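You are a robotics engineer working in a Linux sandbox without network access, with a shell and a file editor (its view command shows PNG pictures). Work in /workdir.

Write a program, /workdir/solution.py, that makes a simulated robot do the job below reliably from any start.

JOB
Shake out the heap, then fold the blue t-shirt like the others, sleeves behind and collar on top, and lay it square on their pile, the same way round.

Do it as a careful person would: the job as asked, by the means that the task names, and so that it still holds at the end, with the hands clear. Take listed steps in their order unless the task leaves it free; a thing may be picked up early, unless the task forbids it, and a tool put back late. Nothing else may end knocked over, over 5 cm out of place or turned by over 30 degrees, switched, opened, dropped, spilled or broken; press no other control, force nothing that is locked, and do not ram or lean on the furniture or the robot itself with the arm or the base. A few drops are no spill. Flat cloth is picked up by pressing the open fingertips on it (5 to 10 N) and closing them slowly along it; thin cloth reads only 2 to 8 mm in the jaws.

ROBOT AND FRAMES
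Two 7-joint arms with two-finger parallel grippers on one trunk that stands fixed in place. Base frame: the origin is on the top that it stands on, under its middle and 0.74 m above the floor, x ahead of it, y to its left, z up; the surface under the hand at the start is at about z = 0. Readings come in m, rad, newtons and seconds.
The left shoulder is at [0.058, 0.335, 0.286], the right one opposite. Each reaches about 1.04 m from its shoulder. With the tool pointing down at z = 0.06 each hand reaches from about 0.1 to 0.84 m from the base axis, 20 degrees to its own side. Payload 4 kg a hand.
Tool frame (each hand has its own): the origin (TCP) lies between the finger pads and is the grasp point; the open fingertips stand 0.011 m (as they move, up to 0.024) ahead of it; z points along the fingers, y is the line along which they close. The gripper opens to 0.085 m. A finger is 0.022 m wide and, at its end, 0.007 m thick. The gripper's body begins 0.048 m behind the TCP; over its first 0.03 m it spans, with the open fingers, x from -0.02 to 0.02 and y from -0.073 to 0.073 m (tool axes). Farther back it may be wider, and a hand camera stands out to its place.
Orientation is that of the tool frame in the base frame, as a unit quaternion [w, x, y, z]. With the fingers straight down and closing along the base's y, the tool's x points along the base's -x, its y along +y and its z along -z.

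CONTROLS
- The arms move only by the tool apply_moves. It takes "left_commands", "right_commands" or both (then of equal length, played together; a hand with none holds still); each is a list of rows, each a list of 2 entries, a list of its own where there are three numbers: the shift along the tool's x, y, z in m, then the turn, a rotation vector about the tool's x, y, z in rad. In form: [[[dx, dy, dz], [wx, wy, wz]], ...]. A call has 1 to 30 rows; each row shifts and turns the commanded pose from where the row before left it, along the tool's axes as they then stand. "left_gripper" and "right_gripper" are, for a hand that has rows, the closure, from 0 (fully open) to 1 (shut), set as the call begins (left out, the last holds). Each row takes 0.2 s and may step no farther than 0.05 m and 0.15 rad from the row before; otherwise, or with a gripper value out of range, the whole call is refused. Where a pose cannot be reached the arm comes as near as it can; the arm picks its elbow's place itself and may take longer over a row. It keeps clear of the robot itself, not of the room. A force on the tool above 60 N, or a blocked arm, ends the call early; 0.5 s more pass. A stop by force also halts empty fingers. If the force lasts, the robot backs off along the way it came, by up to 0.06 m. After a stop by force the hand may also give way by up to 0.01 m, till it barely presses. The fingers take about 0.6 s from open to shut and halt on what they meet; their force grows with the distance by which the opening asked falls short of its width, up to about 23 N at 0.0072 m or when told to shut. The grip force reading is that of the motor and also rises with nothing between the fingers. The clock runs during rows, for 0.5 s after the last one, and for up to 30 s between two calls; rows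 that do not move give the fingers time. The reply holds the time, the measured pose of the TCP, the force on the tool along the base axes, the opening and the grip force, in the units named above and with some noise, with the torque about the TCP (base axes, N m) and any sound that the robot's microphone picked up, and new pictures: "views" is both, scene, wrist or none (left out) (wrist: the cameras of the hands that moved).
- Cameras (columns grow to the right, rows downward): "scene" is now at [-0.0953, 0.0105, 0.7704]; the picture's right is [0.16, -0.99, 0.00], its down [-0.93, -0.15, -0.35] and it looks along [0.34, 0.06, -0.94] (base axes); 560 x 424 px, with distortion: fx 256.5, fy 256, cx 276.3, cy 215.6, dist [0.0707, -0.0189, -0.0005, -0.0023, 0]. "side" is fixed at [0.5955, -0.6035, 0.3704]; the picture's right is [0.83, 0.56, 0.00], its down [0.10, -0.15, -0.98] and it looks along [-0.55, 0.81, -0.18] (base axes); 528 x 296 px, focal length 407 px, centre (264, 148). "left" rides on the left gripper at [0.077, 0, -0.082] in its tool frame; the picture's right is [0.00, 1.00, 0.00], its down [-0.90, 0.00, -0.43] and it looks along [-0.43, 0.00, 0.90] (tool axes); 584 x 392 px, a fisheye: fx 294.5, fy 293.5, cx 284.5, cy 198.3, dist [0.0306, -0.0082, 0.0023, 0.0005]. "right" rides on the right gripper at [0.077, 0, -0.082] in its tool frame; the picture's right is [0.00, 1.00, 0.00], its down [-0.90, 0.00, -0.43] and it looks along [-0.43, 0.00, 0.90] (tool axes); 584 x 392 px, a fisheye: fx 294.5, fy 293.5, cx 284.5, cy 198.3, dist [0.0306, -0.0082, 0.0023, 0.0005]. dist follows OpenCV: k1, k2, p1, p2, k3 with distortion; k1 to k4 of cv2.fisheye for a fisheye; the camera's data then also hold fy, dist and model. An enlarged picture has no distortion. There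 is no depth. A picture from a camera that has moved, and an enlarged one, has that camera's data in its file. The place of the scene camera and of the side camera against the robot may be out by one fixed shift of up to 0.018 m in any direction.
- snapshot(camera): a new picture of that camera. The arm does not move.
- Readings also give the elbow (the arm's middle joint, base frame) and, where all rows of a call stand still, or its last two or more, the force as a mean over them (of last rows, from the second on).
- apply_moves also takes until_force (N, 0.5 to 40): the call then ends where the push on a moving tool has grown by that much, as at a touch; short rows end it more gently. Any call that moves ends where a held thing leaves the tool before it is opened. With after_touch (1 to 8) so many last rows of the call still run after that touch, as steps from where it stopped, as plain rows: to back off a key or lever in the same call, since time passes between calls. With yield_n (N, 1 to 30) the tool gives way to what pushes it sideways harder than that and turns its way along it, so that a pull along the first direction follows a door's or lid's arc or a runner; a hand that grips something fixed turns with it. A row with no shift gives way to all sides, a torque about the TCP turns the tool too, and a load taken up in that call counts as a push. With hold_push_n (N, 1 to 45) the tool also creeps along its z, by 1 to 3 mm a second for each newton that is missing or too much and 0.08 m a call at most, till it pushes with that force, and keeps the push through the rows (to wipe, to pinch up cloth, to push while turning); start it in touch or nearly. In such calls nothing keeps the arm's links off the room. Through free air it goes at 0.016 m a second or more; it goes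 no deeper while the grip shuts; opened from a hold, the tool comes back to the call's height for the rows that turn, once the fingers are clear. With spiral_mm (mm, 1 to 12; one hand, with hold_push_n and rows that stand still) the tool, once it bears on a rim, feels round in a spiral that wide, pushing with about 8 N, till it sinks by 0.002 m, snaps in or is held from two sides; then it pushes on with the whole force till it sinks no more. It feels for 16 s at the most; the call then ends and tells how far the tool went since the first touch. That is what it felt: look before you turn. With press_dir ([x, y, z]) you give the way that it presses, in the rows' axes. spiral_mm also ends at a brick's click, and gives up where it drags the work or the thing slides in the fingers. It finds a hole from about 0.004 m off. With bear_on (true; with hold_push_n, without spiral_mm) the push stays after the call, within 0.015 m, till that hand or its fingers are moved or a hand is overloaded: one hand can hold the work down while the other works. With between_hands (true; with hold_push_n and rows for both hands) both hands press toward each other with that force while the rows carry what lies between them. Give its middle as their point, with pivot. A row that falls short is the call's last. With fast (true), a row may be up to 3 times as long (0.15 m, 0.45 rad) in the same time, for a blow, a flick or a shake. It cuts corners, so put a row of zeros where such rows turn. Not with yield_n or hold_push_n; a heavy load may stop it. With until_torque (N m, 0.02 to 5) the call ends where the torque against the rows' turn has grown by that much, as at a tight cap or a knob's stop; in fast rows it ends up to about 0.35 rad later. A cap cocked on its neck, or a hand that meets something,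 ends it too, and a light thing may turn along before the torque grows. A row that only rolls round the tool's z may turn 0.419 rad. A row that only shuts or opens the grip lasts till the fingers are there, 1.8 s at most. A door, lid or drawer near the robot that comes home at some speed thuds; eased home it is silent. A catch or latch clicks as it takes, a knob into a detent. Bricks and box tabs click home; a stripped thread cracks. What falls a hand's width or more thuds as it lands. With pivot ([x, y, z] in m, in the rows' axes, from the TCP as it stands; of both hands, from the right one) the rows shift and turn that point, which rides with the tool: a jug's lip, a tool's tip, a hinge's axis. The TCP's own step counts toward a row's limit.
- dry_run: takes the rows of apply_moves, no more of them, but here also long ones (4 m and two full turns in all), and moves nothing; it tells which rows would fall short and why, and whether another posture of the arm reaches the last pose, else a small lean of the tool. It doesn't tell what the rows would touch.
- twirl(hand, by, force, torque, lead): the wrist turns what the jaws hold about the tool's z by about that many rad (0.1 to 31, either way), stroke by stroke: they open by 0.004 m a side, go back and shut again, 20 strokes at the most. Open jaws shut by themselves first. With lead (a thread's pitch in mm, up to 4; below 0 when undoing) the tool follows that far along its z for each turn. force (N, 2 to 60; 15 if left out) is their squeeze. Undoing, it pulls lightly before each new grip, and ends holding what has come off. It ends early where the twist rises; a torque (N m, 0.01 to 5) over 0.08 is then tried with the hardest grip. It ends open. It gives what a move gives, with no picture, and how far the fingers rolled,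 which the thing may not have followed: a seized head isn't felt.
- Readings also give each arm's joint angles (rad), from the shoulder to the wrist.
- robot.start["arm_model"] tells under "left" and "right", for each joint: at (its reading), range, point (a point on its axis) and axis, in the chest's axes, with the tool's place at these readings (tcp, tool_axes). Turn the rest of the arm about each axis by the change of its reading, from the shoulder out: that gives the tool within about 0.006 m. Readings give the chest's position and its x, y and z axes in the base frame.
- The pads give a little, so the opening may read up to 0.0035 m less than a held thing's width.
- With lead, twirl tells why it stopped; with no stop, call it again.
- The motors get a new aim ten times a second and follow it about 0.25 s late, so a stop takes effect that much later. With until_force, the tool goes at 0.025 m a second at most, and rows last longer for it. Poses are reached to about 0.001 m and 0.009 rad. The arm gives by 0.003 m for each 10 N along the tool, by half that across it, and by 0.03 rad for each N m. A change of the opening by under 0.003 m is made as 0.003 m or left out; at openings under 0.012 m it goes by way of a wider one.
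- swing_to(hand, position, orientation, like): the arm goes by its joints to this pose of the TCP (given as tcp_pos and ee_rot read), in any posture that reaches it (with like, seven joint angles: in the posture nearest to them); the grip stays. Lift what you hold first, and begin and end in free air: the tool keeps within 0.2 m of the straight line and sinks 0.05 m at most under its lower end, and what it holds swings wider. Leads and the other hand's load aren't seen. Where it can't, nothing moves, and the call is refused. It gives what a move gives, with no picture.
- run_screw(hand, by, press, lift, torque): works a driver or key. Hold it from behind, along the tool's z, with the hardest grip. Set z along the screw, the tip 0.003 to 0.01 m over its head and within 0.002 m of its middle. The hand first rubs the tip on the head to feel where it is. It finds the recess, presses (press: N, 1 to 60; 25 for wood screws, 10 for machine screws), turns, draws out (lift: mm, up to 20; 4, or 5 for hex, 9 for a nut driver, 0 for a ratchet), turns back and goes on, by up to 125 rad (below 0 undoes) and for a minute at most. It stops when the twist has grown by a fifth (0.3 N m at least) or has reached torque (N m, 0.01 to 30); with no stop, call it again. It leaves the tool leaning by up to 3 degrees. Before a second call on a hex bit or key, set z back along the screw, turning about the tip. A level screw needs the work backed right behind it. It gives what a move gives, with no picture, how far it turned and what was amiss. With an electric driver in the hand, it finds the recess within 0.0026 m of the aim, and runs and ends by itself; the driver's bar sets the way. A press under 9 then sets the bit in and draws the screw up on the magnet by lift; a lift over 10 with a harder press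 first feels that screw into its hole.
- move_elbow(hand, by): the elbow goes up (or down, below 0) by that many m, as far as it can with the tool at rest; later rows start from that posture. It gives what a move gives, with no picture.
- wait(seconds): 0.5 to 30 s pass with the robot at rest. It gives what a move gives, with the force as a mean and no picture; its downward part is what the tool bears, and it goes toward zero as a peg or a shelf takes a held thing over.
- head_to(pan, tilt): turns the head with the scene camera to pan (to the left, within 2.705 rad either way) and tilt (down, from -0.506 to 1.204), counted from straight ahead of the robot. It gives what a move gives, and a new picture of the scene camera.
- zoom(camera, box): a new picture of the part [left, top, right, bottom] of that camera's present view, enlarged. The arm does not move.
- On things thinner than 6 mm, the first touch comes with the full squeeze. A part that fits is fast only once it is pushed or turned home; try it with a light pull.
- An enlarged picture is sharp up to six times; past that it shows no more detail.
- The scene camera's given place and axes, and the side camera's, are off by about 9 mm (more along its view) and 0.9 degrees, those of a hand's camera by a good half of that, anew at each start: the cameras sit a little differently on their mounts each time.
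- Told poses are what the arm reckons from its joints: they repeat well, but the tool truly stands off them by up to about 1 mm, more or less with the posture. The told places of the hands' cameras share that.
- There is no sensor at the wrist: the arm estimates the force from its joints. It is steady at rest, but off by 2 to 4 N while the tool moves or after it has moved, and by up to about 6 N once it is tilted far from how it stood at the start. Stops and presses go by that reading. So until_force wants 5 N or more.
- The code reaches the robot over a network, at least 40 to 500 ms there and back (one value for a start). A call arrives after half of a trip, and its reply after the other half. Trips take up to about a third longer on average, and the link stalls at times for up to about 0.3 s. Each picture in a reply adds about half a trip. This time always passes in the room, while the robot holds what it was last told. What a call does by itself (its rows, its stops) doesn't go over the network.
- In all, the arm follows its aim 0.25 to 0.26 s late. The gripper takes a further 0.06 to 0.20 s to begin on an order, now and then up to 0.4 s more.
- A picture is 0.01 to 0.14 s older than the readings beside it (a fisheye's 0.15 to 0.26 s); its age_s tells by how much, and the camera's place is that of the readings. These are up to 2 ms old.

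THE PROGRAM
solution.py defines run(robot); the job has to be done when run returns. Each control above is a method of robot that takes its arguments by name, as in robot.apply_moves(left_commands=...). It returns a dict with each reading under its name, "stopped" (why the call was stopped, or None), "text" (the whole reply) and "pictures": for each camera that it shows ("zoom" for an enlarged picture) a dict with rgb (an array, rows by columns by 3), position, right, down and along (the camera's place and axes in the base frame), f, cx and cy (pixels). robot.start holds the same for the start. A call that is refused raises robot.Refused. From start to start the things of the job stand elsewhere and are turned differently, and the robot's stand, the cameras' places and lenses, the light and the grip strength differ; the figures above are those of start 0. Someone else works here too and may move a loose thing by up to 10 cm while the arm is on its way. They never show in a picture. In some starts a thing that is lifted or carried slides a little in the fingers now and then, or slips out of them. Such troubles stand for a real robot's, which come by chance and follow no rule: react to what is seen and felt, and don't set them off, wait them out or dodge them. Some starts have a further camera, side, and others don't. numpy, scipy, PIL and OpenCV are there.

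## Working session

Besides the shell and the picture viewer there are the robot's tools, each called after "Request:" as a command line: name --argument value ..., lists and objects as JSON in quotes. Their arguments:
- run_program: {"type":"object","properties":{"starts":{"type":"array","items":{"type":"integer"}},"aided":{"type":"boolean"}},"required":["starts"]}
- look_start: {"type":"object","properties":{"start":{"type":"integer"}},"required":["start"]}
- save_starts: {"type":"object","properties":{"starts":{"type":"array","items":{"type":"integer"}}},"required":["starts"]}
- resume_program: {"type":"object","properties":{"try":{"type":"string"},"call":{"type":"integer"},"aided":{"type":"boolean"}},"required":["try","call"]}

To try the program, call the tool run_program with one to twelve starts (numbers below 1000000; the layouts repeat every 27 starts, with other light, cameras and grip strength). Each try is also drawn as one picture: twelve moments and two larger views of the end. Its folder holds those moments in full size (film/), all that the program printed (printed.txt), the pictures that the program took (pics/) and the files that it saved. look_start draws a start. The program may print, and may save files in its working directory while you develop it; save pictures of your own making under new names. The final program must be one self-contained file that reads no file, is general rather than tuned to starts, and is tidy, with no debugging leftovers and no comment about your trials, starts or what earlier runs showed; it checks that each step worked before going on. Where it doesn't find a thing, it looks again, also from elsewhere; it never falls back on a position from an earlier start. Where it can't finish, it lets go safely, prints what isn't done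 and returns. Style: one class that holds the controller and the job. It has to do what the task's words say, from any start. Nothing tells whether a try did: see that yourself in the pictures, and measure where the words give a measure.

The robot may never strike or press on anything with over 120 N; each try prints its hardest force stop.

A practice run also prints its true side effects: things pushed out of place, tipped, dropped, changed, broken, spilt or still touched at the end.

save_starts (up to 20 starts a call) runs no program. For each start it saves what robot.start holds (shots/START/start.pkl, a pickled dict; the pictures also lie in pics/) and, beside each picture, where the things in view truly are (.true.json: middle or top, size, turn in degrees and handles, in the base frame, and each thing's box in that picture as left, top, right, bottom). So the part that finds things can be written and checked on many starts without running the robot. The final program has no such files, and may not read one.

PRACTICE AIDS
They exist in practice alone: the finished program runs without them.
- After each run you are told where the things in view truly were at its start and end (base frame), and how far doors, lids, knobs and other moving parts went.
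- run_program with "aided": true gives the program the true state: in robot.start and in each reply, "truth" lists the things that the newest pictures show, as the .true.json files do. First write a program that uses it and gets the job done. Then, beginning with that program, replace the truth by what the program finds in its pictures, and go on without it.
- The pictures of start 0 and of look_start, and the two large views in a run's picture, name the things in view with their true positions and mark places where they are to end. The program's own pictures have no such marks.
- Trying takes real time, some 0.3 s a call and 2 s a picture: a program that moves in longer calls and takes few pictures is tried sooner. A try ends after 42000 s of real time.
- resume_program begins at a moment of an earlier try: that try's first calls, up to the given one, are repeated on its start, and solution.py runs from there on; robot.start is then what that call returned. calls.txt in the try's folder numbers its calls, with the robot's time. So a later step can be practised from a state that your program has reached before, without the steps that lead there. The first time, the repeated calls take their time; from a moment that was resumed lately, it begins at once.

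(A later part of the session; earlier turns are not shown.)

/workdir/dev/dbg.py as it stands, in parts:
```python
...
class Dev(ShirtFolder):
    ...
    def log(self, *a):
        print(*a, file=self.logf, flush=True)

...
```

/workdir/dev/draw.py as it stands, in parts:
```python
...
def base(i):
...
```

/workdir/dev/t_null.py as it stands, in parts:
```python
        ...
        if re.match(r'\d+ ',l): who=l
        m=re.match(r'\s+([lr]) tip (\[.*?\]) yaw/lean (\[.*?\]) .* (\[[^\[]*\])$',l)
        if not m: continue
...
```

View /tmp/a.png

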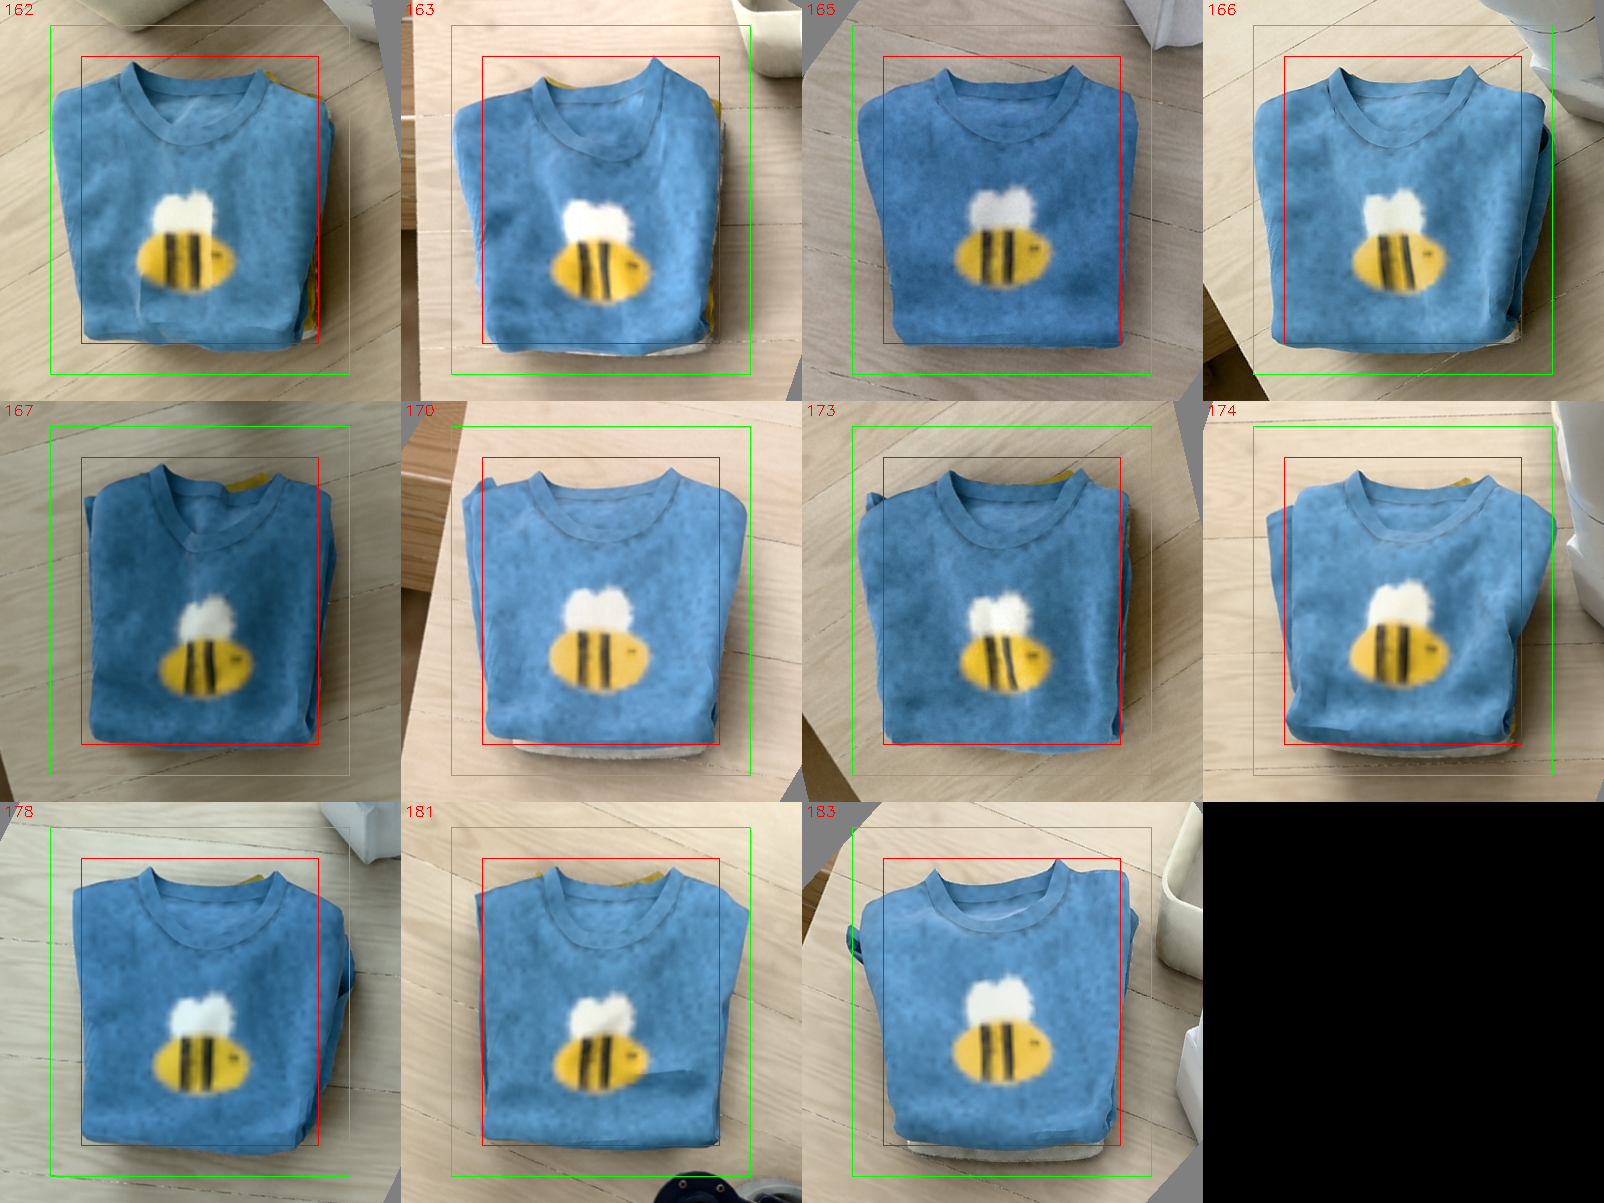

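```bash
cd /workdir/dev; cat sheet.py; sed -n '/STEP stack/,/ONPILE/p' ../runs/016_start183/log.txt | cut -c1-230; ls ../runs/016_start183/pics | tail -50 | tr '\n' ' '; ls ../runs/016_start183 ../runs/016_start183/film
```

```text
import sys,cv2,numpy as np,glob
def sheet(paths,out='/tmp/a.png',cols=3,w=520):
    ims=[]
    for p in paths:
        im=cv2.imread(p); im=cv2.resize(im,(w,int(w*0.72)),interpolation=cv2.INTER_AREA); cv2.putText(im,p.split('/')[-3][-7:]+'/'+p.split('/')[-1][:-4],(3,14),0,0.5,(0,0,255),1); ims.append(im)
    while len(ims)%cols: ims.append(ims[0]*0)
    cv2.imwrite(out,np.vstack([np.hstack(ims[i:i+cols]) for i in range(0,len(ims),cols)]))
if __name__=='__main__':
    run=sys.argv[1]; sheet([f'/workdir/runs/{run}/pics/{n}.png' for n in sys.argv[2].split(',')],cols=int(sys.argv[3]) if len(sys.argv)>3 else 3,w=int(sys.argv[4]) if len(sys.argv)>4 else 520)
  STEP stack
121 head_to[] turn_head<locate_pile<stack clock 315.2 real 14/4820 
122 snapshot[] picture<turn_head<locate_pile clock None real 3/4823 
123 zoom[] enlarged<locate_pile<stack clock None real 3/4825 
124 head_to[] turn_head<stack<attempt clock 318.5 real 10/4835 
125 snapshot[] picture<turn_head<stack clock None real 3/4838 
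  PLAN cost 53 strain 2.7 handicap 0 stacking_plan of 2 2.0s clear {'llean': '5@16', 'rlean': '6@10', 'smooth': 29}
126 swing_to[] swing<set_out<pinch clock 333.2 real 55/4895 
     l tip [0.33, 0.5398, 0.2303] yaw/lean [1.22, -0.03, -0.18] F [-0.9, 0.4, 0.7] gap 0.0195 0.0 [0.2, 0.0, 0.8, 2.0, 0.1, 1.0, 2.4]
127 swing_to[] swing<set_out<pinch clock 336.4 real 13/4908 
     r tip [0.3303, -0.5402, 0.2299] yaw/lean [4.61, 0.23, 0.07] F [0.4, -0.2, 1.6] gap 0.0201 0.2 [-1.0, 0.4, -0.7, 1.7, 0.4, 1.4, 1.7]
128 apply_moves[15] follow<follow<set_out clock 340.9 real 19/4926 
     l tip [0.2748, 0.0225, 0.1884] yaw/lean [-0.4, -0.18, 0.17] F [0.9, 1.3, 0.2] gap 0.0597 0.1 [1.1, 0.1, 0.1, 2.1, 0.1, 0.7, 2.5]
     r tip [0.468, -0.0639, 0.1897] yaw/lean [5.82, 0.08, -0.17] F [0.5, -1.9, -0.7] gap 0.06 0.1 [-0.1, 0.7, -1.1, 1.5, 0.5, 1.2, 1.8]
129 apply_moves[2] follow<follow<pinch clock 342.7 real 7/4933 
     l tip [0.3279, -0.0026, 0.1525] yaw/lean [-0.4, -0.27, 0.18] F [-1.6, 1.9, 0.5] gap 0.0597 0.1 [1.1, 0.3, 0.2, 2.1, 0.2, 0.5, 2.4]
     r tip [0.4122, -0.04, 0.1519] yaw/lean [5.87, 0.22, -0.14] F [0.7, -0.8, 0.7] gap 0.06 0.0 [-0.1, 0.8, -1.0, 1.6, 0.4, 1.2, 1.7]
130 apply_moves[3] follow<follow<pinch clock 344.1 real 7/4940 
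     l tip [0.3277, -0.0029, 0.0414] yaw/lean [-0.41, -0.25, 0.11] F [-0.8, 1.2, 1.9] gap 0.0597 0.2 [1.1, 0.5, 0.2, 2.2, 0.2, 0.2, 2.3]
     r tip [0.4124, -0.0391, 0.0421] yaw/lean [5.87, 0.29, -0.13] F [-0.5, -0.1, 1.9] gap 0.06 0.0 [0.0, 1.0, -0.9, 1.6, 0.5, 1.0, 1.7]
131 apply_moves[2] follow<follow<pinch clock 345.3 real 26/4967 
     l tip [0.3284, -0.0023, 0.0054] yaw/lean [-0.41, -0.26, 0.11] F [-0.9, 2.5, 0.6] gap 0.0597 0.0 [1.2, 0.6, 0.2, 2.2, 0.3, 0.1, 2.3]
     r tip [0.4127, -0.0393, 0.0045] yaw/lean [5.87, 0.27, -0.12] F [0.5, -1.3, 1.0] gap 0.06 0.1 [0.0, 1.1, -0.9, 1.6, 0.6, 1.0, 1.7]
     T ([[0.238, -0.195, 0.011], [0.316, -0.22, 0.002], [0.465, 0.075, 0.001], [0.381, 0.092, 0.001]], [0.452, 0.183, 0.008], 0.52, 0.03)
132 apply_moves[3] pinch<stack<attempt clock 346.6 real 86/5053 
     l tip [0.3294, -0.0025, 0.0027] yaw/lean [-0.41, -0.26, 0.11] F [-2.8, 2.3, 5.2] gap 0.0597 0.7 [1.2, 0.6, 0.2, 2.2, 0.3, 0.1, 2.3]
     r tip [0.4117, -0.0384, 0.0022] yaw/lean [5.87, 0.27, -0.12] F [2.3, -1.3, 4.5] gap 0.06 0.8 [0.0, 1.1, -0.9, 1.6, 0.6, 1.0, 1.7]
     T ([[0.238, -0.195, 0.011], [0.316, -0.22, 0.002], [0.465, 0.075, 0.001], [0.381, 0.092, 0.001]], [0.452, 0.184, 0.008], 0.52, 0.03)
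133 apply_moves[4] pinch<stack<attempt clock 348.9 real 187/5239 
     l tip [0.3435, 0.0222, 0.0071] yaw/lean [-0.41, -0.27, 0.12] F [-0.9, 1.7, 13.9] gap 0.0072 15.4 [1.1, 0.6, 0.2, 2.2, 0.3, 0.0, 2.3]
     r tip [0.4244, -0.0109, 0.0067] yaw/lean [5.88, 0.27, -0.12] F [-1.1, -2.6, 12.4] gap 0.0072 19.9 [0.1, 1.1, -0.9, 1.5, 0.6, 1.0, 1.7]
     T ([[0.262, -0.143, 0.011], [0.345, -0.172, 0.002], [0.47, 0.081, 0.001], [0.384, 0.096, 0.001]], [0.457, 0.187, 0.002], 0.45, 0.036)
134 apply_moves[7] follow<follow<stack clock 351.0 real 198/5437 
     l tip [0.3731, 0.109, 0.1415] yaw/lean [-0.4, -0.47, -0.01] F [-0.8, 1.4, -1.4] gap 0.0069 14.2 [1.5, 0.3, 0.7, 2.3, 0.6, 0.4, 2.2]
     r tip [0.461, 0.0682, 0.1415] yaw/lean [5.87, 0.13, -0.15] F [1.0, -0.7, -0.1] gap 0.0069 19.6 [0.2, 0.9, -0.9, 1.3, 0.5, 1.2, 1.7]
     T ([[0.333, 0.014, 0.007], [0.415, -0.002, 0.002], [0.432, 0.072, 0.001], [0.413, 0.064, 0.015]], [0.46, 0.189, 0.002], 0.27, 0.166)
135 apply_moves[7] follow<follow<stack clock 353.4 real 245/5682 
     l tip [0.3961, 0.1626, 0.2746] yaw/lean [-0.3, -0.55, 0.03] F [-0.3, 1.7, -0.9] gap 0.0069 14.3 [1.7, -0.2, 0.7, 2.2, 0.8, 0.9, 2.1]
     r tip [0.486, 0.1213, 0.2751] yaw/lean [5.8, -0.02, -0.26] F [-1.1, -1.1, -1.1] gap 0.0069 20.7 [0.3, 0.8, -0.9, 1.0, 0.5, 1.3, 1.6]
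     T ([[0.403, 0.147, 0.082], [0.497, 0.107, 0.092], [0.447, 0.113, 0.136], [0.434, 0.117, 0.15]], [0.457, 0.167, 0.081], 0.12, 0.3)
  MISS 0.005 drift 0.13 {'left': [1.8, -0.3, 0.8, 2.2, 0.8, 0.9, 2.1], 'right': [0.3, 0.8, -1.0, 1.0, 0.5, 1.4, 1.6]}
136 apply_moves[10] follow<follow<stack clock 356.6 real 252/5934 
     l tip [0.0994, 0.1649, 0.2787] yaw/lean [-0.48, -0.25, -0.01] F [-0.8, 2.0, 0.6] gap 0.0069 15.0 [1.9, -0.3, 0.0, 2.2, 0.3, 1.4, 1.7]
     r tip [0.185, 0.1208, 0.2801] yaw/lean [5.77, 0.31, -0.01] F [0.6, -0.1, 0.1] gap 0.0069 19.3 [0.6, 0.7, -1.0, 1.3, 0.2, 1.5, 1.1]
     T ([[0.073, 0.167, 0.088], [0.185, 0.118, 0.095], [0.145, 0.12, 0.137], [0.132, 0.121, 0.151]], [0.149, 0.175, 0.081], 0.11, 0.302)
137 apply_moves[10] follow<follow<stack clock 360.1 real 200/6134 
     l tip [-0.1816, 0.2904, 0.2772] yaw/lean [-0.55, -0.13, 0.03] F [-1.9, 1.7, 0.9] gap 0.0069 14.6 [2.2, -0.0, -0.8, 1.9, 0.0, 1.4, 0.7]
     r tip [-0.0945, 0.2475, 0.2799] yaw/lean [5.84, 0.37, -0.15] F [-0.5, -0.4, 1.2] gap 0.0069 20.0 [1.2, 0.7, -1.0, 1.2, 0.3, 1.2, 0.7]
     T ([[-0.22, 0.288, 0.089], [-0.109, 0.254, 0.095], [-0.139, 0.247, 0.139], [-0.154, 0.244, 0.15]], [-0.133, 0.306, 0.081], 0.12, 0.302)
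138 apply_moves[10] follow<follow<stack clock 361.3 real 76/6210 
     l tip [-0.189, 0.2964, 0.2771] yaw/lean [-0.55, -0.13, 0.03] F [0.9, 1.7, -0.2] gap 0.0069 14.8 [2.3, 0.0, -0.8, 1.9, 0.0, 1.4, 0.6]
     r tip [-0.1213, 0.2673, 0.2805] yaw/lean [5.84, 0.38, -0.18] F [1.7, -0.2, -1.3] gap 0.0069 19.9 [1.2, 0.7, -0.9, 1.1, 0.3, 1.2, 0.7]
     | left hand out of reach, approached as far as the arm can: row 1 (row 1: the arm would meet the other arm; short by 0.024 m and 0.035 rad)
     T ([[-0.233, 0.3, 0.089], [-0.129, 0.274, 0.097], [-0.152, 0.26, 0.137], [-0.172, 0.257, 0.145]], [-0.149, 0.321, 0.081], 0.11, 0.305)
139 apply_moves[10] follow<follow<stack clock 364.6 real 189/6399 
     l tip [-0.1011, 0.5781, 0.2805] yaw/lean [5.6, -0.05, -0.17] F [-0.7, 0.0, 0.5] gap 0.0069 14.6 [2.7, -0.2, -1.1, 2.0, -0.4, 1.2, 0.2]
     r tip [-0.0114, 0.5354, 0.2805] yaw/lean [5.93, -0.1, -0.85] F [-0.8, -1.5, -0.7] gap 0.0063 19.0 [1.6, 0.9, -0.4, 0.9, 1.0, 0.7, 0.6]
     T ([[-0.156, 0.578, 0.098], [-0.011, 0.542, 0.094], [-0.054, 0.542, 0.138], [-0.077, 0.544, 0.147]], [-0.05, 0.579, 0.088], 0.12, 0.305)
140 head_to[] turn_head<follow<stack clock 367.4 real 126/6525 
     T ([[-0.15, 0.584, 0.096], [-0.005, 0.55, 0.095], [-0.051, 0.549, 0.137], [-0.074, 0.55, 0.145]], [-0.045, 0.587, 0.089], 0.12, 0.305)
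141 snapshot[] picture<turn_head<follow clock None real 14/6539 
     T ([[-0.149, 0.586, 0.096], [-0.004, 0.552, 0.095], [-0.05, 0.551, 0.137], [-0.073, 0.552, 0.144]], [-0.043, 0.59, 0.089], 0.12, 0.305)
142 apply_moves[2] follow<follow<stack clock 368.9 real 58/6598 
     l tip [-0.0962, 0.5876, 0.2372] yaw/lean [5.56, -0.21, -0.26] F [-1.0, -0.1, 0.9] gap 0.0069 14.3 [2.7, 0.1, -1.2, 2.0, -0.3, 1.1, 0.1]
     r tip [-0.0051, 0.5438, 0.2385] yaw/lean [6.14, -0.21, -0.88] F [-1.3, -1.6, -1.2] gap 0.0063 19.2 [1.7, 0.9, -0.3, 1.0, 1.1, 0.6, 0.4]
     T ([[-0.132, 0.598, 0.05], [0.021, 0.554, 0.055], [-0.037, 0.557, 0.094], [-0.06, 0.563, 0.101]], [-0.027, 0.603, 0.05], 0.12, 0.261)
143 apply_moves[9] follow<follow<stack clock 371.7 real 153/6750 
     l tip [-0.1498, 0.462, 0.1201] yaw/lean [5.81, -0.35, -0.14] F [0.6, 3.7, 1.6] gap 0.0069 14.6 [2.8, 0.5, -0.9, 2.1, 0.1, 0.9, -0.0]
     r tip [-0.0599, 0.4212, 0.1189] yaw/lean [5.94, -0.1, -0.7] F [0.5, -0.6, -0.3] gap 0.0063 19.0 [1.7, 0.9, -0.2, 1.4, 1.2, 0.5, 0.1]
     T ([[-0.17, 0.588, 0.031], [0.023, 0.521, 0.022], [-0.058, 0.512, 0.047], [-0.082, 0.513, 0.046]], [-0.045, 0.571, 0.004], 0.24, 0.143)
144 apply_moves[5] follow<follow<stack clock 374.0 real 156/6906 
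     l tip [-0.1787, 0.3932, 0.0583] yaw/lean [5.88, -0.39, -0.16] F [2.0, 3.1, 4.1] gap 0.0069 15.0 [2.7, 0.7, -0.7, 2.1, 0.3, 0.9, 0.1]
     r tip [-0.0884, 0.3544, 0.0585] yaw/lean [5.88, 0.02, -0.55] F [1.2, -0.9, 0.1] gap 0.0063 18.4 [1.6, 0.9, -0.3, 1.5, 1.1, 0.4, 0.1]
     T ([[-0.186, 0.556, 0.063], [0.004, 0.514, 0.048], [-0.07, 0.495, 0.05], [-0.086, 0.49, 0.046]], [-0.065, 0.554, 0.043], 0.28, 0.082)
145 apply_moves[5] follow<follow<let_go clock 376.4 real 178/7084 
     l tip [-0.192, 0.3644, 0.0719] yaw/lean [5.88, -0.41, -0.22] F [-1.3, 1.6, -0.8] gap 0.03 0.1 [2.5, 0.7, -0.7, 2.0, 0.2, 1.0, 0.2]
     r tip [-0.1006, 0.3241, 0.0705] yaw/lean [5.9, 0.03, -0.52] F [0.1, 1.4, -0.9] gap 0.0303 0.1 [1.6, 0.8, -0.4, 1.6, 1.0, 0.4, 0.1]
     T ([[-0.186, 0.562, 0.055], [0.004, 0.514, 0.047], [-0.069, 0.495, 0.049], [-0.086, 0.49, 0.046]], [-0.065, 0.554, 0.043], 0.3, 0.082)
146 apply_moves[19] follow<follow<withdraw clock 381.2 real 40/7124 
     l tip [0.1619, 0.167, 0.2764] yaw/lean [-0.28, -0.27, 0.06] F [-2.3, 3.0, -2.1] gap 0.03 0.1 [1.8, -0.4, 0.2, 2.2, 0.4, 1.3, 1.7]
     r tip [0.2814, 0.0693, 0.2743] yaw/lean [5.54, 0.14, -0.12] F [0.6, 0.3, 0.3] gap 0.0303 0.0 [0.3, 0.6, -1.1, 1.5, 0.3, 1.3, 1.1]
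147 apply_moves[18] follow<follow<withdraw clock 386.3 real 21/7145 
     l tip [0.3303, 0.5393, 0.2321] yaw/lean [1.34, -0.09, -0.1] F [-1.4, 0.7, 0.2] gap 0.03 0.0 [1.2, -0.5, 1.4, 2.0, 0.6, 1.2, 1.7]
     r tip [0.3336, -0.5369, 0.2313] yaw/lean [3.86, 0.22, 0.06] F [0.0, -0.6, 2.2] gap 0.0303 0.0 [-0.9, 0.3, -0.5, 1.7, 0.3, 1.3, 1.0]
  MISS 0.005 drift 0.12 {'left': [1.3, -0.6, 1.3, 2.0, 0.7, 1.2, 1.6], 'right': [-1.0, 0.3, -0.6, 1.7, 0.3, 1.3, 1.0]}
148 head_to[] turn_head<look<look clock 388.9 real 11/7156 
149 snapshot[] picture<turn_head<look clock None real 3/7159 
  LOOK none
150 head_to[] turn_head<look<look clock 392.0 real 12/7170 
151 snapshot[] picture<turn_head<look clock None real 2/7173 
152 zoom[] enlarged<look<look clock None real 3/7176 
  LOOK 6 share 0.31 emblem [-0.11242127  0.42075954] {'name': 'blue t-shirt', 'centre': [-0.105, 0.45, 0.056], 'corners': [[-0.069, 0.323, 0.059], [0.028, 0.506, 0.066], [-0.169, 0.575, 0.051], [-0.219, 0.396, 0.063]], 'top_z': 0.
  ONPILE 6
161_right.json 161_right.png 161_scene.json 161_scene.png 162_scene.json 162_scene.png 163_scene.json 163_scene.png 164_left.json 164_left.png 164_right.json 164_right.png 164_scene.json 164_scene.png 165_left.json 165_left.png 165_right.json 165_right.png 165_scene.json 165_scene.png 166_left.json 166_left.png 166_right.json 166_right.png 166_scene.json 166_scene.png 167_left.json 167_left.png 167_right.json 167_right.png 170_scene.json 170_scene.png 171_scene.json 171_scene.png 172_scene.json 172_scene.png 173_scene.json 173_scene.png 174_zoom.json 174_zoom.png 175_scene.json 175_scene.png 176_scene.json 176_scene.png 180_left.json 180_left.png 181_scene.json 181_scene.png 192_scene.json 192_scene.png ../runs/016_start183:
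calls.txt
film
film.png
log.txt
look01.pkl
look02.pkl
look03.pkl
look04.pkl
look05.pkl
look06.pkl
pics
printed.txt
self.pkl
solution.py

../runs/016_start183/film:
00_0s.png
01_57s.png
02_123s.png
03_194s.png
04_266s.png
05_311s.png
06_344s.png
07_365s.png
08_389s.png
09_392s.png
10_408s.png
11_430s.png
```

```bash
cd /workdir/dev; python3 - <<'EOF'
import pickle
d=pickle.load(open('/workdir/runs/016_start183/look06.pkl','rb'))
for t in d['truth']: print(t)
EOF
ls ../runs/016_start183/pics | sed -n '/^15[0-9]/p' | grep png | tr '\n' ' '; python3 sheet.py 016_start183 159_scene,160_scene,160_left,160_right,161_scene,161_left,161_right,164_scene,165_scene,165_right,166_scene,166_right 4 480
```

```text
{'name': 'folded yellow t-shirt', 'centre': [-0.098, 0.463, 0.031], 'size': [0.189, 0.229, 0.021], 'yaw': -23.0, 'tilt': 0, 'foot_top_z': [0.021, 0.042]}
{'name': 'folded white t-shirt', 'centre': [-0.097, 0.464, 0.01], 'size': [0.189, 0.229, 0.021], 'yaw': -24.0, 'tilt': 0, 'foot_top_z': [-0.002, 0.022]}
{'name': 'blue t-shirt', 'centre': [-0.105, 0.45, 0.056], 'corners': [[-0.069, 0.323, 0.059], [0.028, 0.506, 0.066], [-0.169, 0.575, 0.051], [-0.219, 0.396, 0.063]], 'top_z': 0.082, 'own_corners': [[-0.186, 0.562, 0.055], [0.004, 0.514, 0.047], [-0.069, 0.495, 0.049], [-0.086, 0.49, 0.046]], 'lies_open': 0.3, 'neck': [-0.065, 0.554, 0.043]}
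{'name': 'washing basin', 'centre': [0.22, 0.444, 0.043], 'size': [0.295, 0.225, 0.085], 'yaw': -45.0, 'tilt': 0, 'foot_top_z': [0.0, 0.085]}
152_scene.png 156_left.png 156_right.png 156_scene.png 157_left.png 157_right.png 157_scene.png 158_left.png 158_right.png 158_scene.png 159_left.png 159_right.png 159_scene.png 
```

View /tmp/a.png

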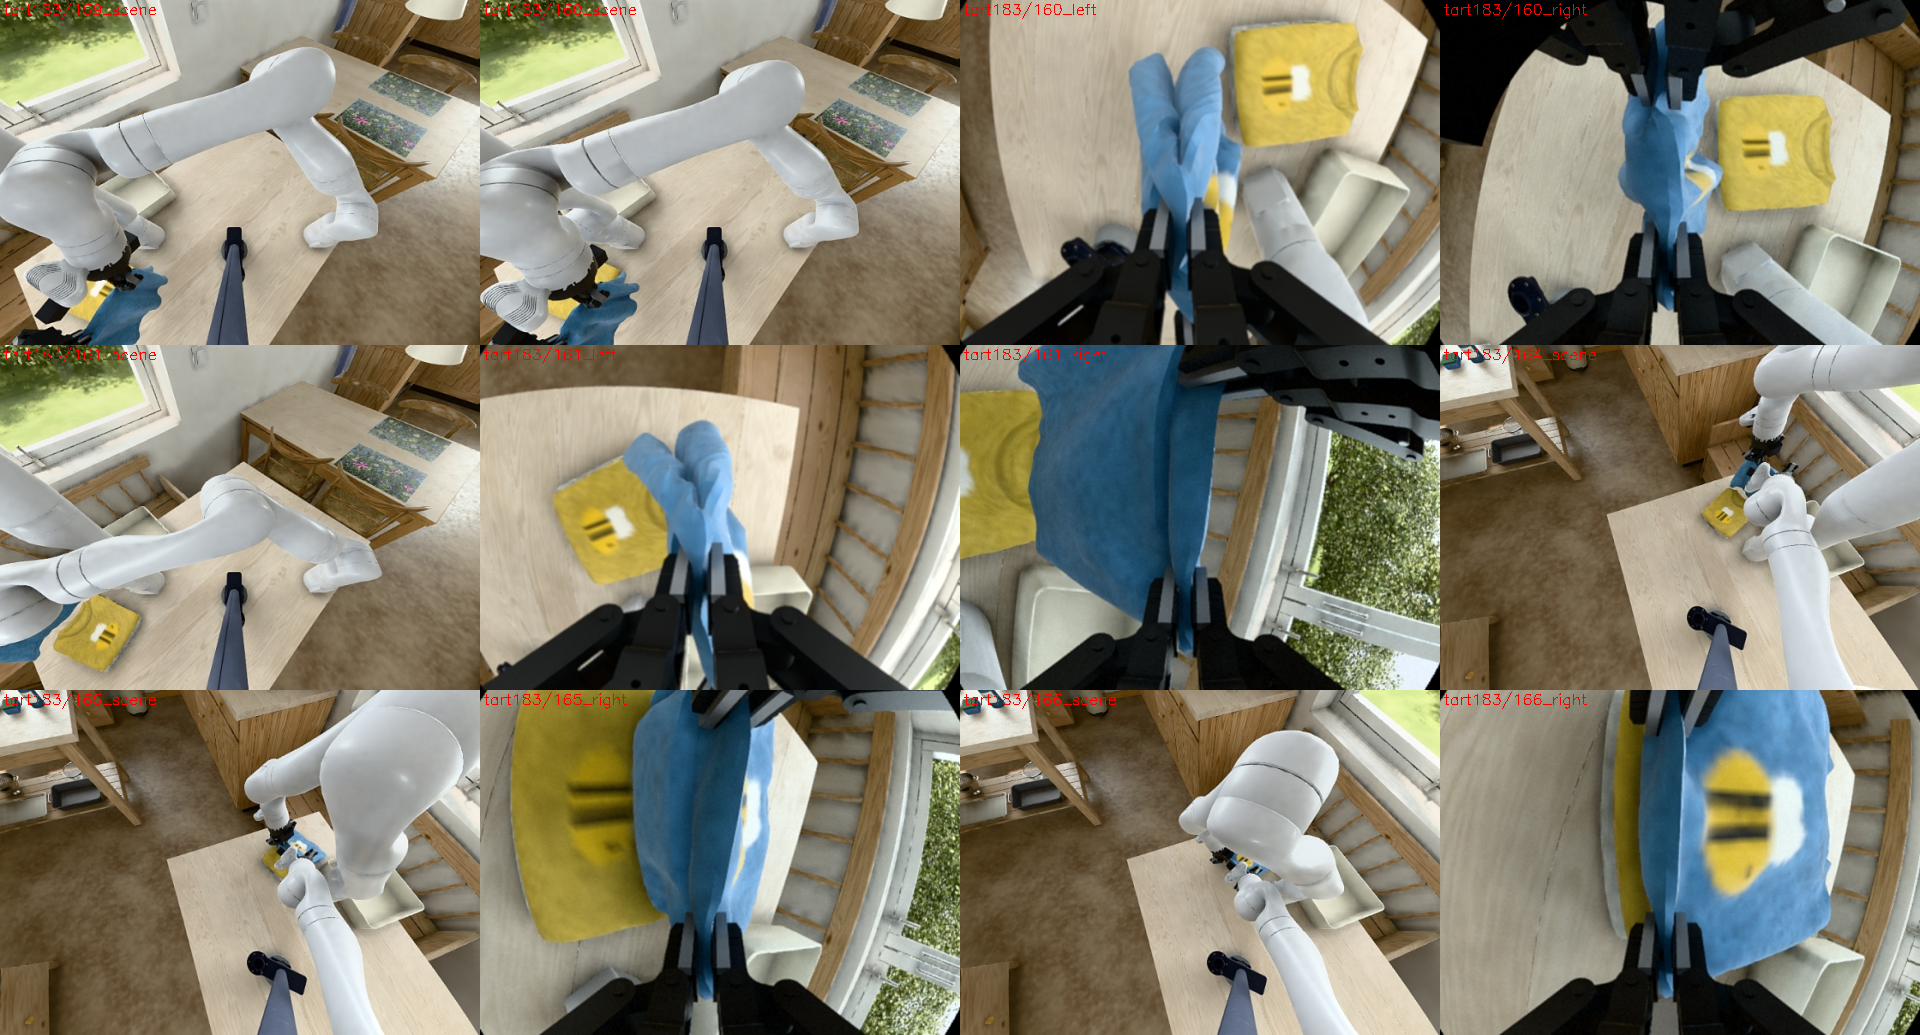

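```bash
cd /workdir/dev; cat > t_flare.py <<'EOF'
import sys,re,ast,numpy as np
run=sys.argv[1]
for st in sys.argv[2].split(','):
    L=open(f'/workdir/runs/{run}_start{st}/log.txt').read().split('\n'); 
    if not any('STEP stack' in l for l in L): continue
    i=[k for k,l in enumerate(L) if 'STEP stack' in l][-1]; out=[]; tips={}; print(st,L[0])
    for l in L[i:]:
        if 'ONPILE' in l: break
        m=re.match(r'(\d+) (\S+) (\S+) clock (\S+)',l)
        if m: n,clock=m[1],m[4]
        m=re.match(r'\s+([lr]) tip (\[.*?\])',l)
        if m: tips[m[1]]=np.array(eval(m[2]))
        if l.startswith('     T'):
            c,neck,op,top=ast.literal_eval(l[7:]); c=np.array(c); 
            if len(tips)<2: continue
            mid=(tips['l']+tips['r'])/2; y=tips['l']-tips['r']; y[2]=0; sep=np.linalg.norm(y); y/=sep; x=np.array([y[1],-y[0],0])
            B=np.array([x,y,[0,0,1]]).T; P=(np.vstack([c,neck])-mid*[1,1,0])@B
            P=P[[*np.argsort(-P[:2,1]),2,3,4]]
            print('  ',n,clock,'hand z %.3f sep %.3f'%(mid[2],sep),' '.join('[%4d %4d %3d]'%tuple(1000*p) for p in P))
EOF
python3 t_flare.py 016 162,163,165,167,173,178
```

```text
162 {'CREASE': 0.09, 'FOLD_INSET': 0.036}
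   200 500.2 hand z 0.004 sep 0.103 [-212   47   2] [-196  -45   6] [ 138    8   5] [ 130  -19   1] [ 222    4   9]
   201 501.4 hand z 0.001 sep 0.101 [-212   49   2] [-196  -44   7] [ 138    7   5] [ 130  -19   1] [ 222    3   9]
   202 503.2 hand z 0.006 sep 0.099 [-188   56   2] [-173  -43   6] [ 113    5   5] [ 105  -22   1] [ 197    0   5]
   203 506.0 hand z 0.140 sep 0.109 [ -93   51   2] [ -87  -37   2] [  17   17  24] [ -10  -12  19] [ 115    6   2]
   204 508.3 hand z 0.273 sep 0.112 [  11   25  86] [  -9  -55  90] [  26    4 130] [   0  -14 153] [  66   19  93]
   205 511.0 hand z 0.280 sep 0.107 [   1   56  89] [  -7  -53  99] [  31   11 137] [   3   -8 149] [  47   18  86]
   206 513.6 hand z 0.281 sep 0.108 [  -6   66  89] [ -23  -58 101] [  21   11 133] [  -3   -8 146] [  28   17  83]
   207 516.2 hand z 0.281 sep 0.107 [  14   49  90] [   6  -54 100] [  41    8 140] [  12  -14 150] [  64   11  90]
   208 518.5 hand z 0.282 sep 0.107 [   5   74  90] [ -10  -39  99] [  29   13 139] [   1   -6 144] [  38   15  87]
   209 521.1 hand z 0.282 sep 0.107 [  -3   74  89] [ -19  -40  99] [  24   14 138] [  -3   -5 143] [  32   15  86]
   210 None hand z 0.282 sep 0.107 [  -3   74  89] [ -19  -40  99] [  24   13 138] [  -4   -6 143] [  32   15  86]
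   211 522.8 hand z 0.239 sep 0.105 [  -1   72  46] [   4  -54  56] [  20   16  95] [  -6   -6 102] [  22   19  46]
   212 526.4 hand z 0.120 sep 0.109 [ 118   81  18] [ 117  -47  51] [ 115   10  50] [  82    0  46] [ 133   13   4]
   213 528.1 hand z 0.059 sep 0.109 [ 177   76  46] [ 153  -52  60] [ 143    9  58] [ 127   -6  48] [ 191   10  43]
   214 530.3 hand z 0.071 sep 0.109 [ 204   75  45] [ 177  -51  63] [ 170   11  61] [ 154   -4  49] [ 214    8  43]
   215 536.8 hand z 0.277 sep 0.133 [ 155  457  46] [  51  376  62] [  87  428  59] [  64  427  48] [ 118  398  43]
163 {'CREASE': 0.087, 'FOLD_INSET': 0.042}
   127 340.9 hand z 0.004 sep 0.090 [-214   37   2] [-215  -35   3] [ 118   -6  13] [ 118    0   1] [ 214   -1   8]
   129 344.2 hand z 0.007 sep 0.091 [-187   51   2] [-190  -33   3] [  93   -9  14] [  93   -3   1] [ 188   -7   2]
   130 346.4 hand z 0.141 sep 0.093 [-104   62   1] [-112  -29   3] [   5   -2  35] [ -25   -5  24] [ 105   -1   2]
   131 349.0 hand z 0.274 sep 0.097 [   0   46  83] [  -5  -63  71] [   6   -8 167] [ -22  -10 161] [  40    1  90]
   132 351.9 hand z 0.280 sep 0.095 [   0   66  87] [ -24  -63  80] [   7    5 166] [ -17  -10 161] [  28    3  90]
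   133 354.8 hand z 0.280 sep 0.097 [   0   67  88] [  -5  -66  79] [   8    4 166] [ -16   -8 161] [  38    5  91]
   134 359.4 hand z 0.279 sep 0.097 [  -1   70  89] [   2  -48  76] [  16    2 164] [ -10   -7 159] [  53    2  93]
   135 362.3 hand z 0.279 sep 0.096 [ -11   98  94] [   5  -28  74] [  14   15 160] [ -16    5 153] [  41    6  92]
   136 365.2 hand z 0.279 sep 0.096 [  -6   98  94] [   5  -28  74] [  17   15 160] [ -14    6 153] [  43    5  93]
   137 None hand z 0.279 sep 0.096 [  -7   98  94] [   2  -27  74] [  16   15 160] [ -15    5 153] [  42    5  93]
   138 367.0 hand z 0.238 sep 0.097 [  -5  100  51] [  12  -41  36] [  18   14 119] [ -13    8 106] [  37    2  52]
   139 369.9 hand z 0.120 sep 0.096 [ 119  105  18] [ 147  -46  34] [  92   26  60] [  92    9  47] [ 156   -2  27]
   140 372.1 hand z 0.059 sep 0.096 [ 165  113  29] [ 190  -52  61] [ 117   28  54] [ 124    4  49] [ 190   -1  48]
   141 374.6 hand z 0.071 sep 0.097 [ 195  115  28] [ 219  -50  65] [ 147   30  54] [ 155    7  48] [ 218    0  50]
   142 380.4 hand z 0.275 sep 0.154 [ 113  595  28] [ 120  428  63] [  56  515  53] [  62  491  48] [ 124  477  49]
165 {'CREASE': 0.09, 'FOLD_INSET': 0.028}
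   130 344.0 hand z 0.005 sep 0.126 [-207   44   2] [-206  -50   2] [ 139  -73   1] [ 107   66   5] [ 220    5   2]
   131 345.4 hand z 0.001 sep 0.126 [-207   45   2] [-206  -49   2] [ 139  -75   1] [ 107   66   5] [ 219    3   2]
   132 346.7 hand z 0.000 sep 0.126 [-206   46   2] [-206  -48   2] [ 139  -75   1] [ 107   65   5] [ 218    4   2]
   133 348.7 hand z 0.005 sep 0.127 [-181   54   2] [-180  -45   2] [ 111  -77   1] [  83   65   5] [ 192    1   2]
   134 350.8 hand z 0.141 sep 0.129 [ -95   51   2] [ -90  -40   2] [ -22  -30   2] [ -19   23   6] [ 107    1   2]
   135 353.2 hand z 0.274 sep 0.131 [ -21   33  97] [ -21  -55  93] [ -12  -36 128] [ -30   12 141] [  15   -1  79]
   136 355.9 hand z 0.279 sep 0.132 [  -6   29 101] [ -17  -52  99] [  -9  -35 133] [ -17   15 144] [  25    5  86]
   137 358.6 hand z 0.279 sep 0.131 [ -16   47  97] [ -25  -49  99] [ -12  -31 132] [ -25   18 140] [  14    0  82]
   138 361.4 hand z 0.278 sep 0.131 [ -18   46  95] [ -25  -41  99] [ -14  -27 135] [ -28   17 139] [   8   -2  82]
   139 364.3 hand z 0.278 sep 0.131 [  -9   46  95] [ -17  -41  97] [  -7  -28 134] [ -21   16 138] [  18   -1  82]
   140 None hand z 0.278 sep 0.131 [  -8   46  95] [ -16  -42  97] [  -7  -28 134] [ -20   16 137] [  18   -1  82]
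   141 366.1 hand z 0.238 sep 0.129 [  -4   43  54] [ -10  -55  54] [  -4  -37  91] [ -17   16  98] [  20   -1  43]
   142 370.2 hand z 0.120 sep 0.131 [ 118   48  46] [ 104  -57  51] [  84  -36  47] [  78   20  51] [ 140    3   6]
   143 372.2 hand z 0.058 sep 0.131 [ 172   48  54] [ 136  -57  57] [ 131  -30  48] [ 139   16  47] [ 190    0  43]
   144 374.6 hand z 0.071 sep 0.133 [ 198   48  53] [ 163  -57  58] [ 157  -29  48] [ 165   16  47] [ 215    0  43]
167 {'CREASE': 0.087, 'FOLD_INSET': 0.042}
   150 338.0 hand z 0.005 sep 0.091 [-214   47   4] [-211  -27   1] [ 126  -43   1] [ 118    8   1] [ 216   -2  17]
   151 339.2 hand z 0.001 sep 0.089 [-214   48   4] [-211  -26   1] [ 126  -44   2] [ 118    8   1] [ 215   -3  17]
   152 341.0 hand z 0.006 sep 0.090 [-194   42   4] [-187  -39   1] [  99  -49   2] [  93    5   1] [ 190  -15  10]
   153 343.0 hand z 0.139 sep 0.094 [-114   40   2] [-100  -34   1] [ -24  -20  11] [ -22    7  16] [ 100   -7   6]
   154 345.1 hand z 0.273 sep 0.099 [ -13   44  83] [ -11  -65  85] [ -25  -23 144] [ -19    0 151] [  28  -20  89]
   155 347.3 hand z 0.279 sep 0.095 [  -8   21  93] [ -11  -52  87] [ -27  -15 149] [ -18    6 159] [  16   -6  95]
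   156 349.7 hand z 0.279 sep 0.097 [  -4   51  90] [  -4  -62  87] [ -25  -21 146] [ -19    6 153] [  22  -12  92]
   157 351.8 hand z 0.279 sep 0.095 [   0   52  89] [  -7  -44  84] [ -24   -9 145] [ -18   11 152] [  23   -3  90]
   158 354.3 hand z 0.279 sep 0.095 [  -4   54  89] [  -2  -43  85] [ -23  -10 146] [ -18    9 152] [  26   -4  90]
   160 355.5 hand z 0.237 sep 0.097 [   1   59  47] [  -2  -50  42] [ -16  -11 103] [ -10   12 110] [  34   -4  51]
   161 358.1 hand z 0.120 sep 0.095 [ 140   60  39] [ 136  -66  33] [  77  -15  46] [  75    9  47] [ 148  -10  15]
   162 359.8 hand z 0.059 sep 0.097 [ 171   54  61] [ 170  -63  55] [ 107  -21  47] [ 107    1  46] [ 183  -14  55]
   163 361.6 hand z 0.071 sep 0.097 [ 199   51  60] [ 197  -66  54] [ 133  -24  46] [ 134    0  46] [ 210  -17  51]
   164 365.8 hand z 0.271 sep 0.183 [-100  410  59] [-135  296  54] [-185  355  46] [-177  378  46] [-108  340  51]
173 {'CREASE': 0.09, 'FOLD_INSET': 0.036}
   126 316.9 hand z 0.005 sep 0.110 [-216   70   2] [-205  -53  10] [ 136  -76   1] [ 117   15   3] [ 217    0  14]
   127 318.1 hand z 0.001 sep 0.109 [-215   71   2] [-205  -51  10] [ 136  -76   1] [ 117   15   3] [ 216    0  12]
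   128 320.5 hand z 0.006 sep 0.108 [-191   71   2] [-177  -58   9] [ 108  -81   1] [  93   16   3] [ 190   -5   2]
   129 322.6 hand z 0.140 sep 0.112 [-108   68   2] [ -87  -58  10] [ -16  -27   2] [ -10    7  20] [ 104   -3   3]
   130 324.9 hand z 0.273 sep 0.116 [  -8   84  81] [ -12  -75  88] [ -11  -35 133] [ -13    7 154] [  27   -7  83]
   131 327.4 hand z 0.279 sep 0.116 [  -5   80  84] [ -22  -63  95] [ -15  -26 139] [ -16    6 160] [  29    0  88]
   132 330.1 hand z 0.279 sep 0.114 [  -7  101  88] [ -10  -55  93] [ -12  -21 141] [ -12   12 158] [  38    1  89]
   133 332.7 hand z 0.279 sep 0.115 [  -4  106  87] [   3  -42  94] [  -6  -13 144] [  -9   16 152] [  57    2  97]
   134 335.3 hand z 0.279 sep 0.115 [  -6  105  87] [  -4  -40  94] [ -10  -12 144] [ -12   17 152] [  53    4  96]
   136 336.6 hand z 0.238 sep 0.115 [  -3  107  45] [  -2  -40  53] [  -7  -13 103] [  -8   18 110] [  51    8  55]
   137 339.6 hand z 0.120 sep 0.116 [ 119  109  11] [ 123  -56  42] [  98  -10  58] [  85   19  47] [ 142    0  13]
   138 341.3 hand z 0.059 sep 0.116 [ 178  119  36] [ 156  -63  50] [ 128  -11  58] [ 123   17  46] [ 187   -5  43]
   139 343.0 hand z 0.071 sep 0.117 [ 205  119  35] [ 181  -63  49] [ 154  -11  57] [ 149   17  46] [ 212   -5  43]
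   140 347.9 hand z 0.279 sep 0.117 [ 138  476  35] [ -10  367  49] [   8  422  57] [  26  447  46] [  52  385  43]
178 {'CREASE': 0.09, 'FOLD_INSET': 0.028}
   132 325.2 hand z 0.004 sep 0.127 [-211   44   2] [-210  -40   2] [ 128  -42   1] [ 122   -1   1] [ 217   -3   5]
   133 326.4 hand z 0.001 sep 0.125 [-211   43   2] [-210  -41   2] [ 128  -42   1] [ 122   -1   1] [ 216   -1   4]
   135 329.4 hand z 0.006 sep 0.126 [-187   46   2] [-183  -44   2] [ 100  -44   1] [  93   -3   1] [ 189   -4   2]
   136 331.5 hand z 0.141 sep 0.129 [ -93   42   2] [ -92  -40   2] [ -20  -15   9] [ -12    6  19] [ 100   -1   4]
   137 333.8 hand z 0.274 sep 0.132 [  -4   53  87] [ -18  -98  87] [ -19  -21 133] [ -10   -3 153] [  30   -8  85]
   138 336.5 hand z 0.280 sep 0.129 [  15   37  94] [ -17  -87  90] [ -22  -12 139] [ -13   -2 161] [  28   -3  90]
   139 339.4 hand z 0.280 sep 0.130 [  -6   61  90] [ -18  -93  90] [ -16  -14 134] [  -8    2 152] [  29   -4  87]
   140 342.2 hand z 0.279 sep 0.130 [   4   66  90] [  -9  -87  87] [ -12  -10 134] [   2    4 149] [  37    0  88]
   141 345.0 hand z 0.279 sep 0.130 [   1   66  89] [ -10  -86  87] [ -10  -11 134] [   2    3 150] [  36    0  88]
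   142 None hand z 0.279 sep 0.130 [   0   66  89] [ -11  -86  87] [ -12  -10 135] [   2    3 150] [  35    0  88]
   143 346.8 hand z 0.238 sep 0.128 [   5   55  48] [  -4  -97  48] [ -11  -14  90] [  -3    4 110] [  36   -3  48]
   144 350.1 hand z 0.119 sep 0.133 [ 136   59  33] [ 108 -108  11] [  91   -6  47] [  78    4  50] [ 144    3   8]
   145 352.2 hand z 0.058 sep 0.132 [ 171   51  59] [ 161 -115   8] [ 123  -11  47] [ 110   -1  49] [ 188   -4  43]
   146 354.5 hand z 0.071 sep 0.132 [ 198   48  57] [ 187 -115   2] [ 150  -12  47] [ 138   -2  49] [ 214   -8  43]
   147 359.8 hand z 0.275 sep 0.184 [ -32  457  57] [ -44  292   2] [ -81  397  46] [ -94  406  49] [ -16  401  43]
```

```bash
cd /workdir/dev; cat > t_roll.py <<'EOF'
import sys,re,ast,glob,numpy as np
import matplotlib; matplotlib.use('Agg'); import matplotlib.pyplot as plt
rows=[]
for fn in sorted(sum([glob.glob(f'/workdir/runs/{r}_start*/log.txt') for r in sys.argv[1].split(',')],[])):
    L=open(fn).read().split('\n')
    if not any('STEP stack' in l for l in L): continue
    i=[k for k,l in enumerate(L) if 'STEP stack' in l][-1]; tips={}; lean={}; base=None; out=[]
    for l in L[i:]:
        if 'ONPILE' in l or 'withdraw' in l: break
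        m=re.match(r'(\d+) (\S+) (\S+) clock (\S+)',l)
        if m: n,ctl,who=m[1],m[2],m[3]
        m=re.match(r'\s+([lr]) tip (\[.*?\]) yaw/lean (\[.*?\])',l)
        if m: tips[m[1]]=np.array(eval(m[2])); lean[m[1]]=np.array(eval(m[3]))
        if l.startswith('     T') and len(tips)==2 and ctl.startswith('apply'):
            c,neck,op,top=ast.literal_eval(l[7:]); c=np.array(c)
            mid=(tips['l']+tips['r'])/2; y=tips['l']-tips['r']; y[2]=0; sep=np.linalg.norm(y); y/=sep; x=np.array([y[1],-y[0],0])
            P=(np.vstack([c,neck])-mid*[1,1,0])@np.array([x,y,[0,0,1]]).T; P=P[[*np.argsort(-P[:2,1]),2,3,4]]
            o=np.array([lean['l'][1:]@y[:2],-lean['r'][1:]@y[:2]]); fw=np.array([lean[h][1:]@x[:2] for h in 'lr'])
            yaw=np.array([(lean[h][0]-np.arctan2(y[1],y[0])+np.pi/2)%np.pi-np.pi/2 for h in 'lr'])
            e=np.array([P[0,1],-P[1,1]])
            if who.startswith('pinch') : base=(o,e); continue
            if base is None: continue
            out.append('z%3d roll %5.2f %5.2f fw %5.2f %5.2f yaw %5.2f %5.2f | out %4d %4d neck %3d'%(1000*mid[2],*(o-base[0]),*fw,*yaw,*(1000*(e-base[1])),1000*P[4,1]))
            if mid[2]>0.23: rows.append([*(o-base[0]),*(e-base[1]),P[4,1]])
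    if '-v' in sys.argv: print(fn.split('/')[-2],L[0],base and (1000*base[1]).round()); print('\n'.join(out))
R=np.array(rows); fig,ax=plt.subplots(1,3,figsize=(15,5))
ax[0].plot((R[:,0]-R[:,1])/2,(R[:,2]-R[:,3])/2,'.'); ax[0].set_title('common'); ax[1].plot((R[:,0]+R[:,1])/2,(R[:,2]+R[:,3])/2,'.'); ax[1].set_title('symmetric'); ax[2].plot((R[:,0]-R[:,1])/2,R[:,4],'.'); ax[2].set_title('neck')
plt.savefig('/tmp/a.png')
for k in (0,1): print(np.linalg.lstsq(np.c_[R[:,:2],np.ones(len(R))],R[:,2+k],rcond=None)[0].round(4))
EOF
python3 t_roll.py 016 -v
```

```text
Traceback (most recent call last):
  File "/workdir/dev/t_roll.py", line 2, in <module>
    import matplotlib; matplotlib.use('Agg'); import matplotlib.pyplot as plt
    ^^^^^^^^^^^^^^^^^
ModuleNotFoundError: No module named 'matplotlib'
```

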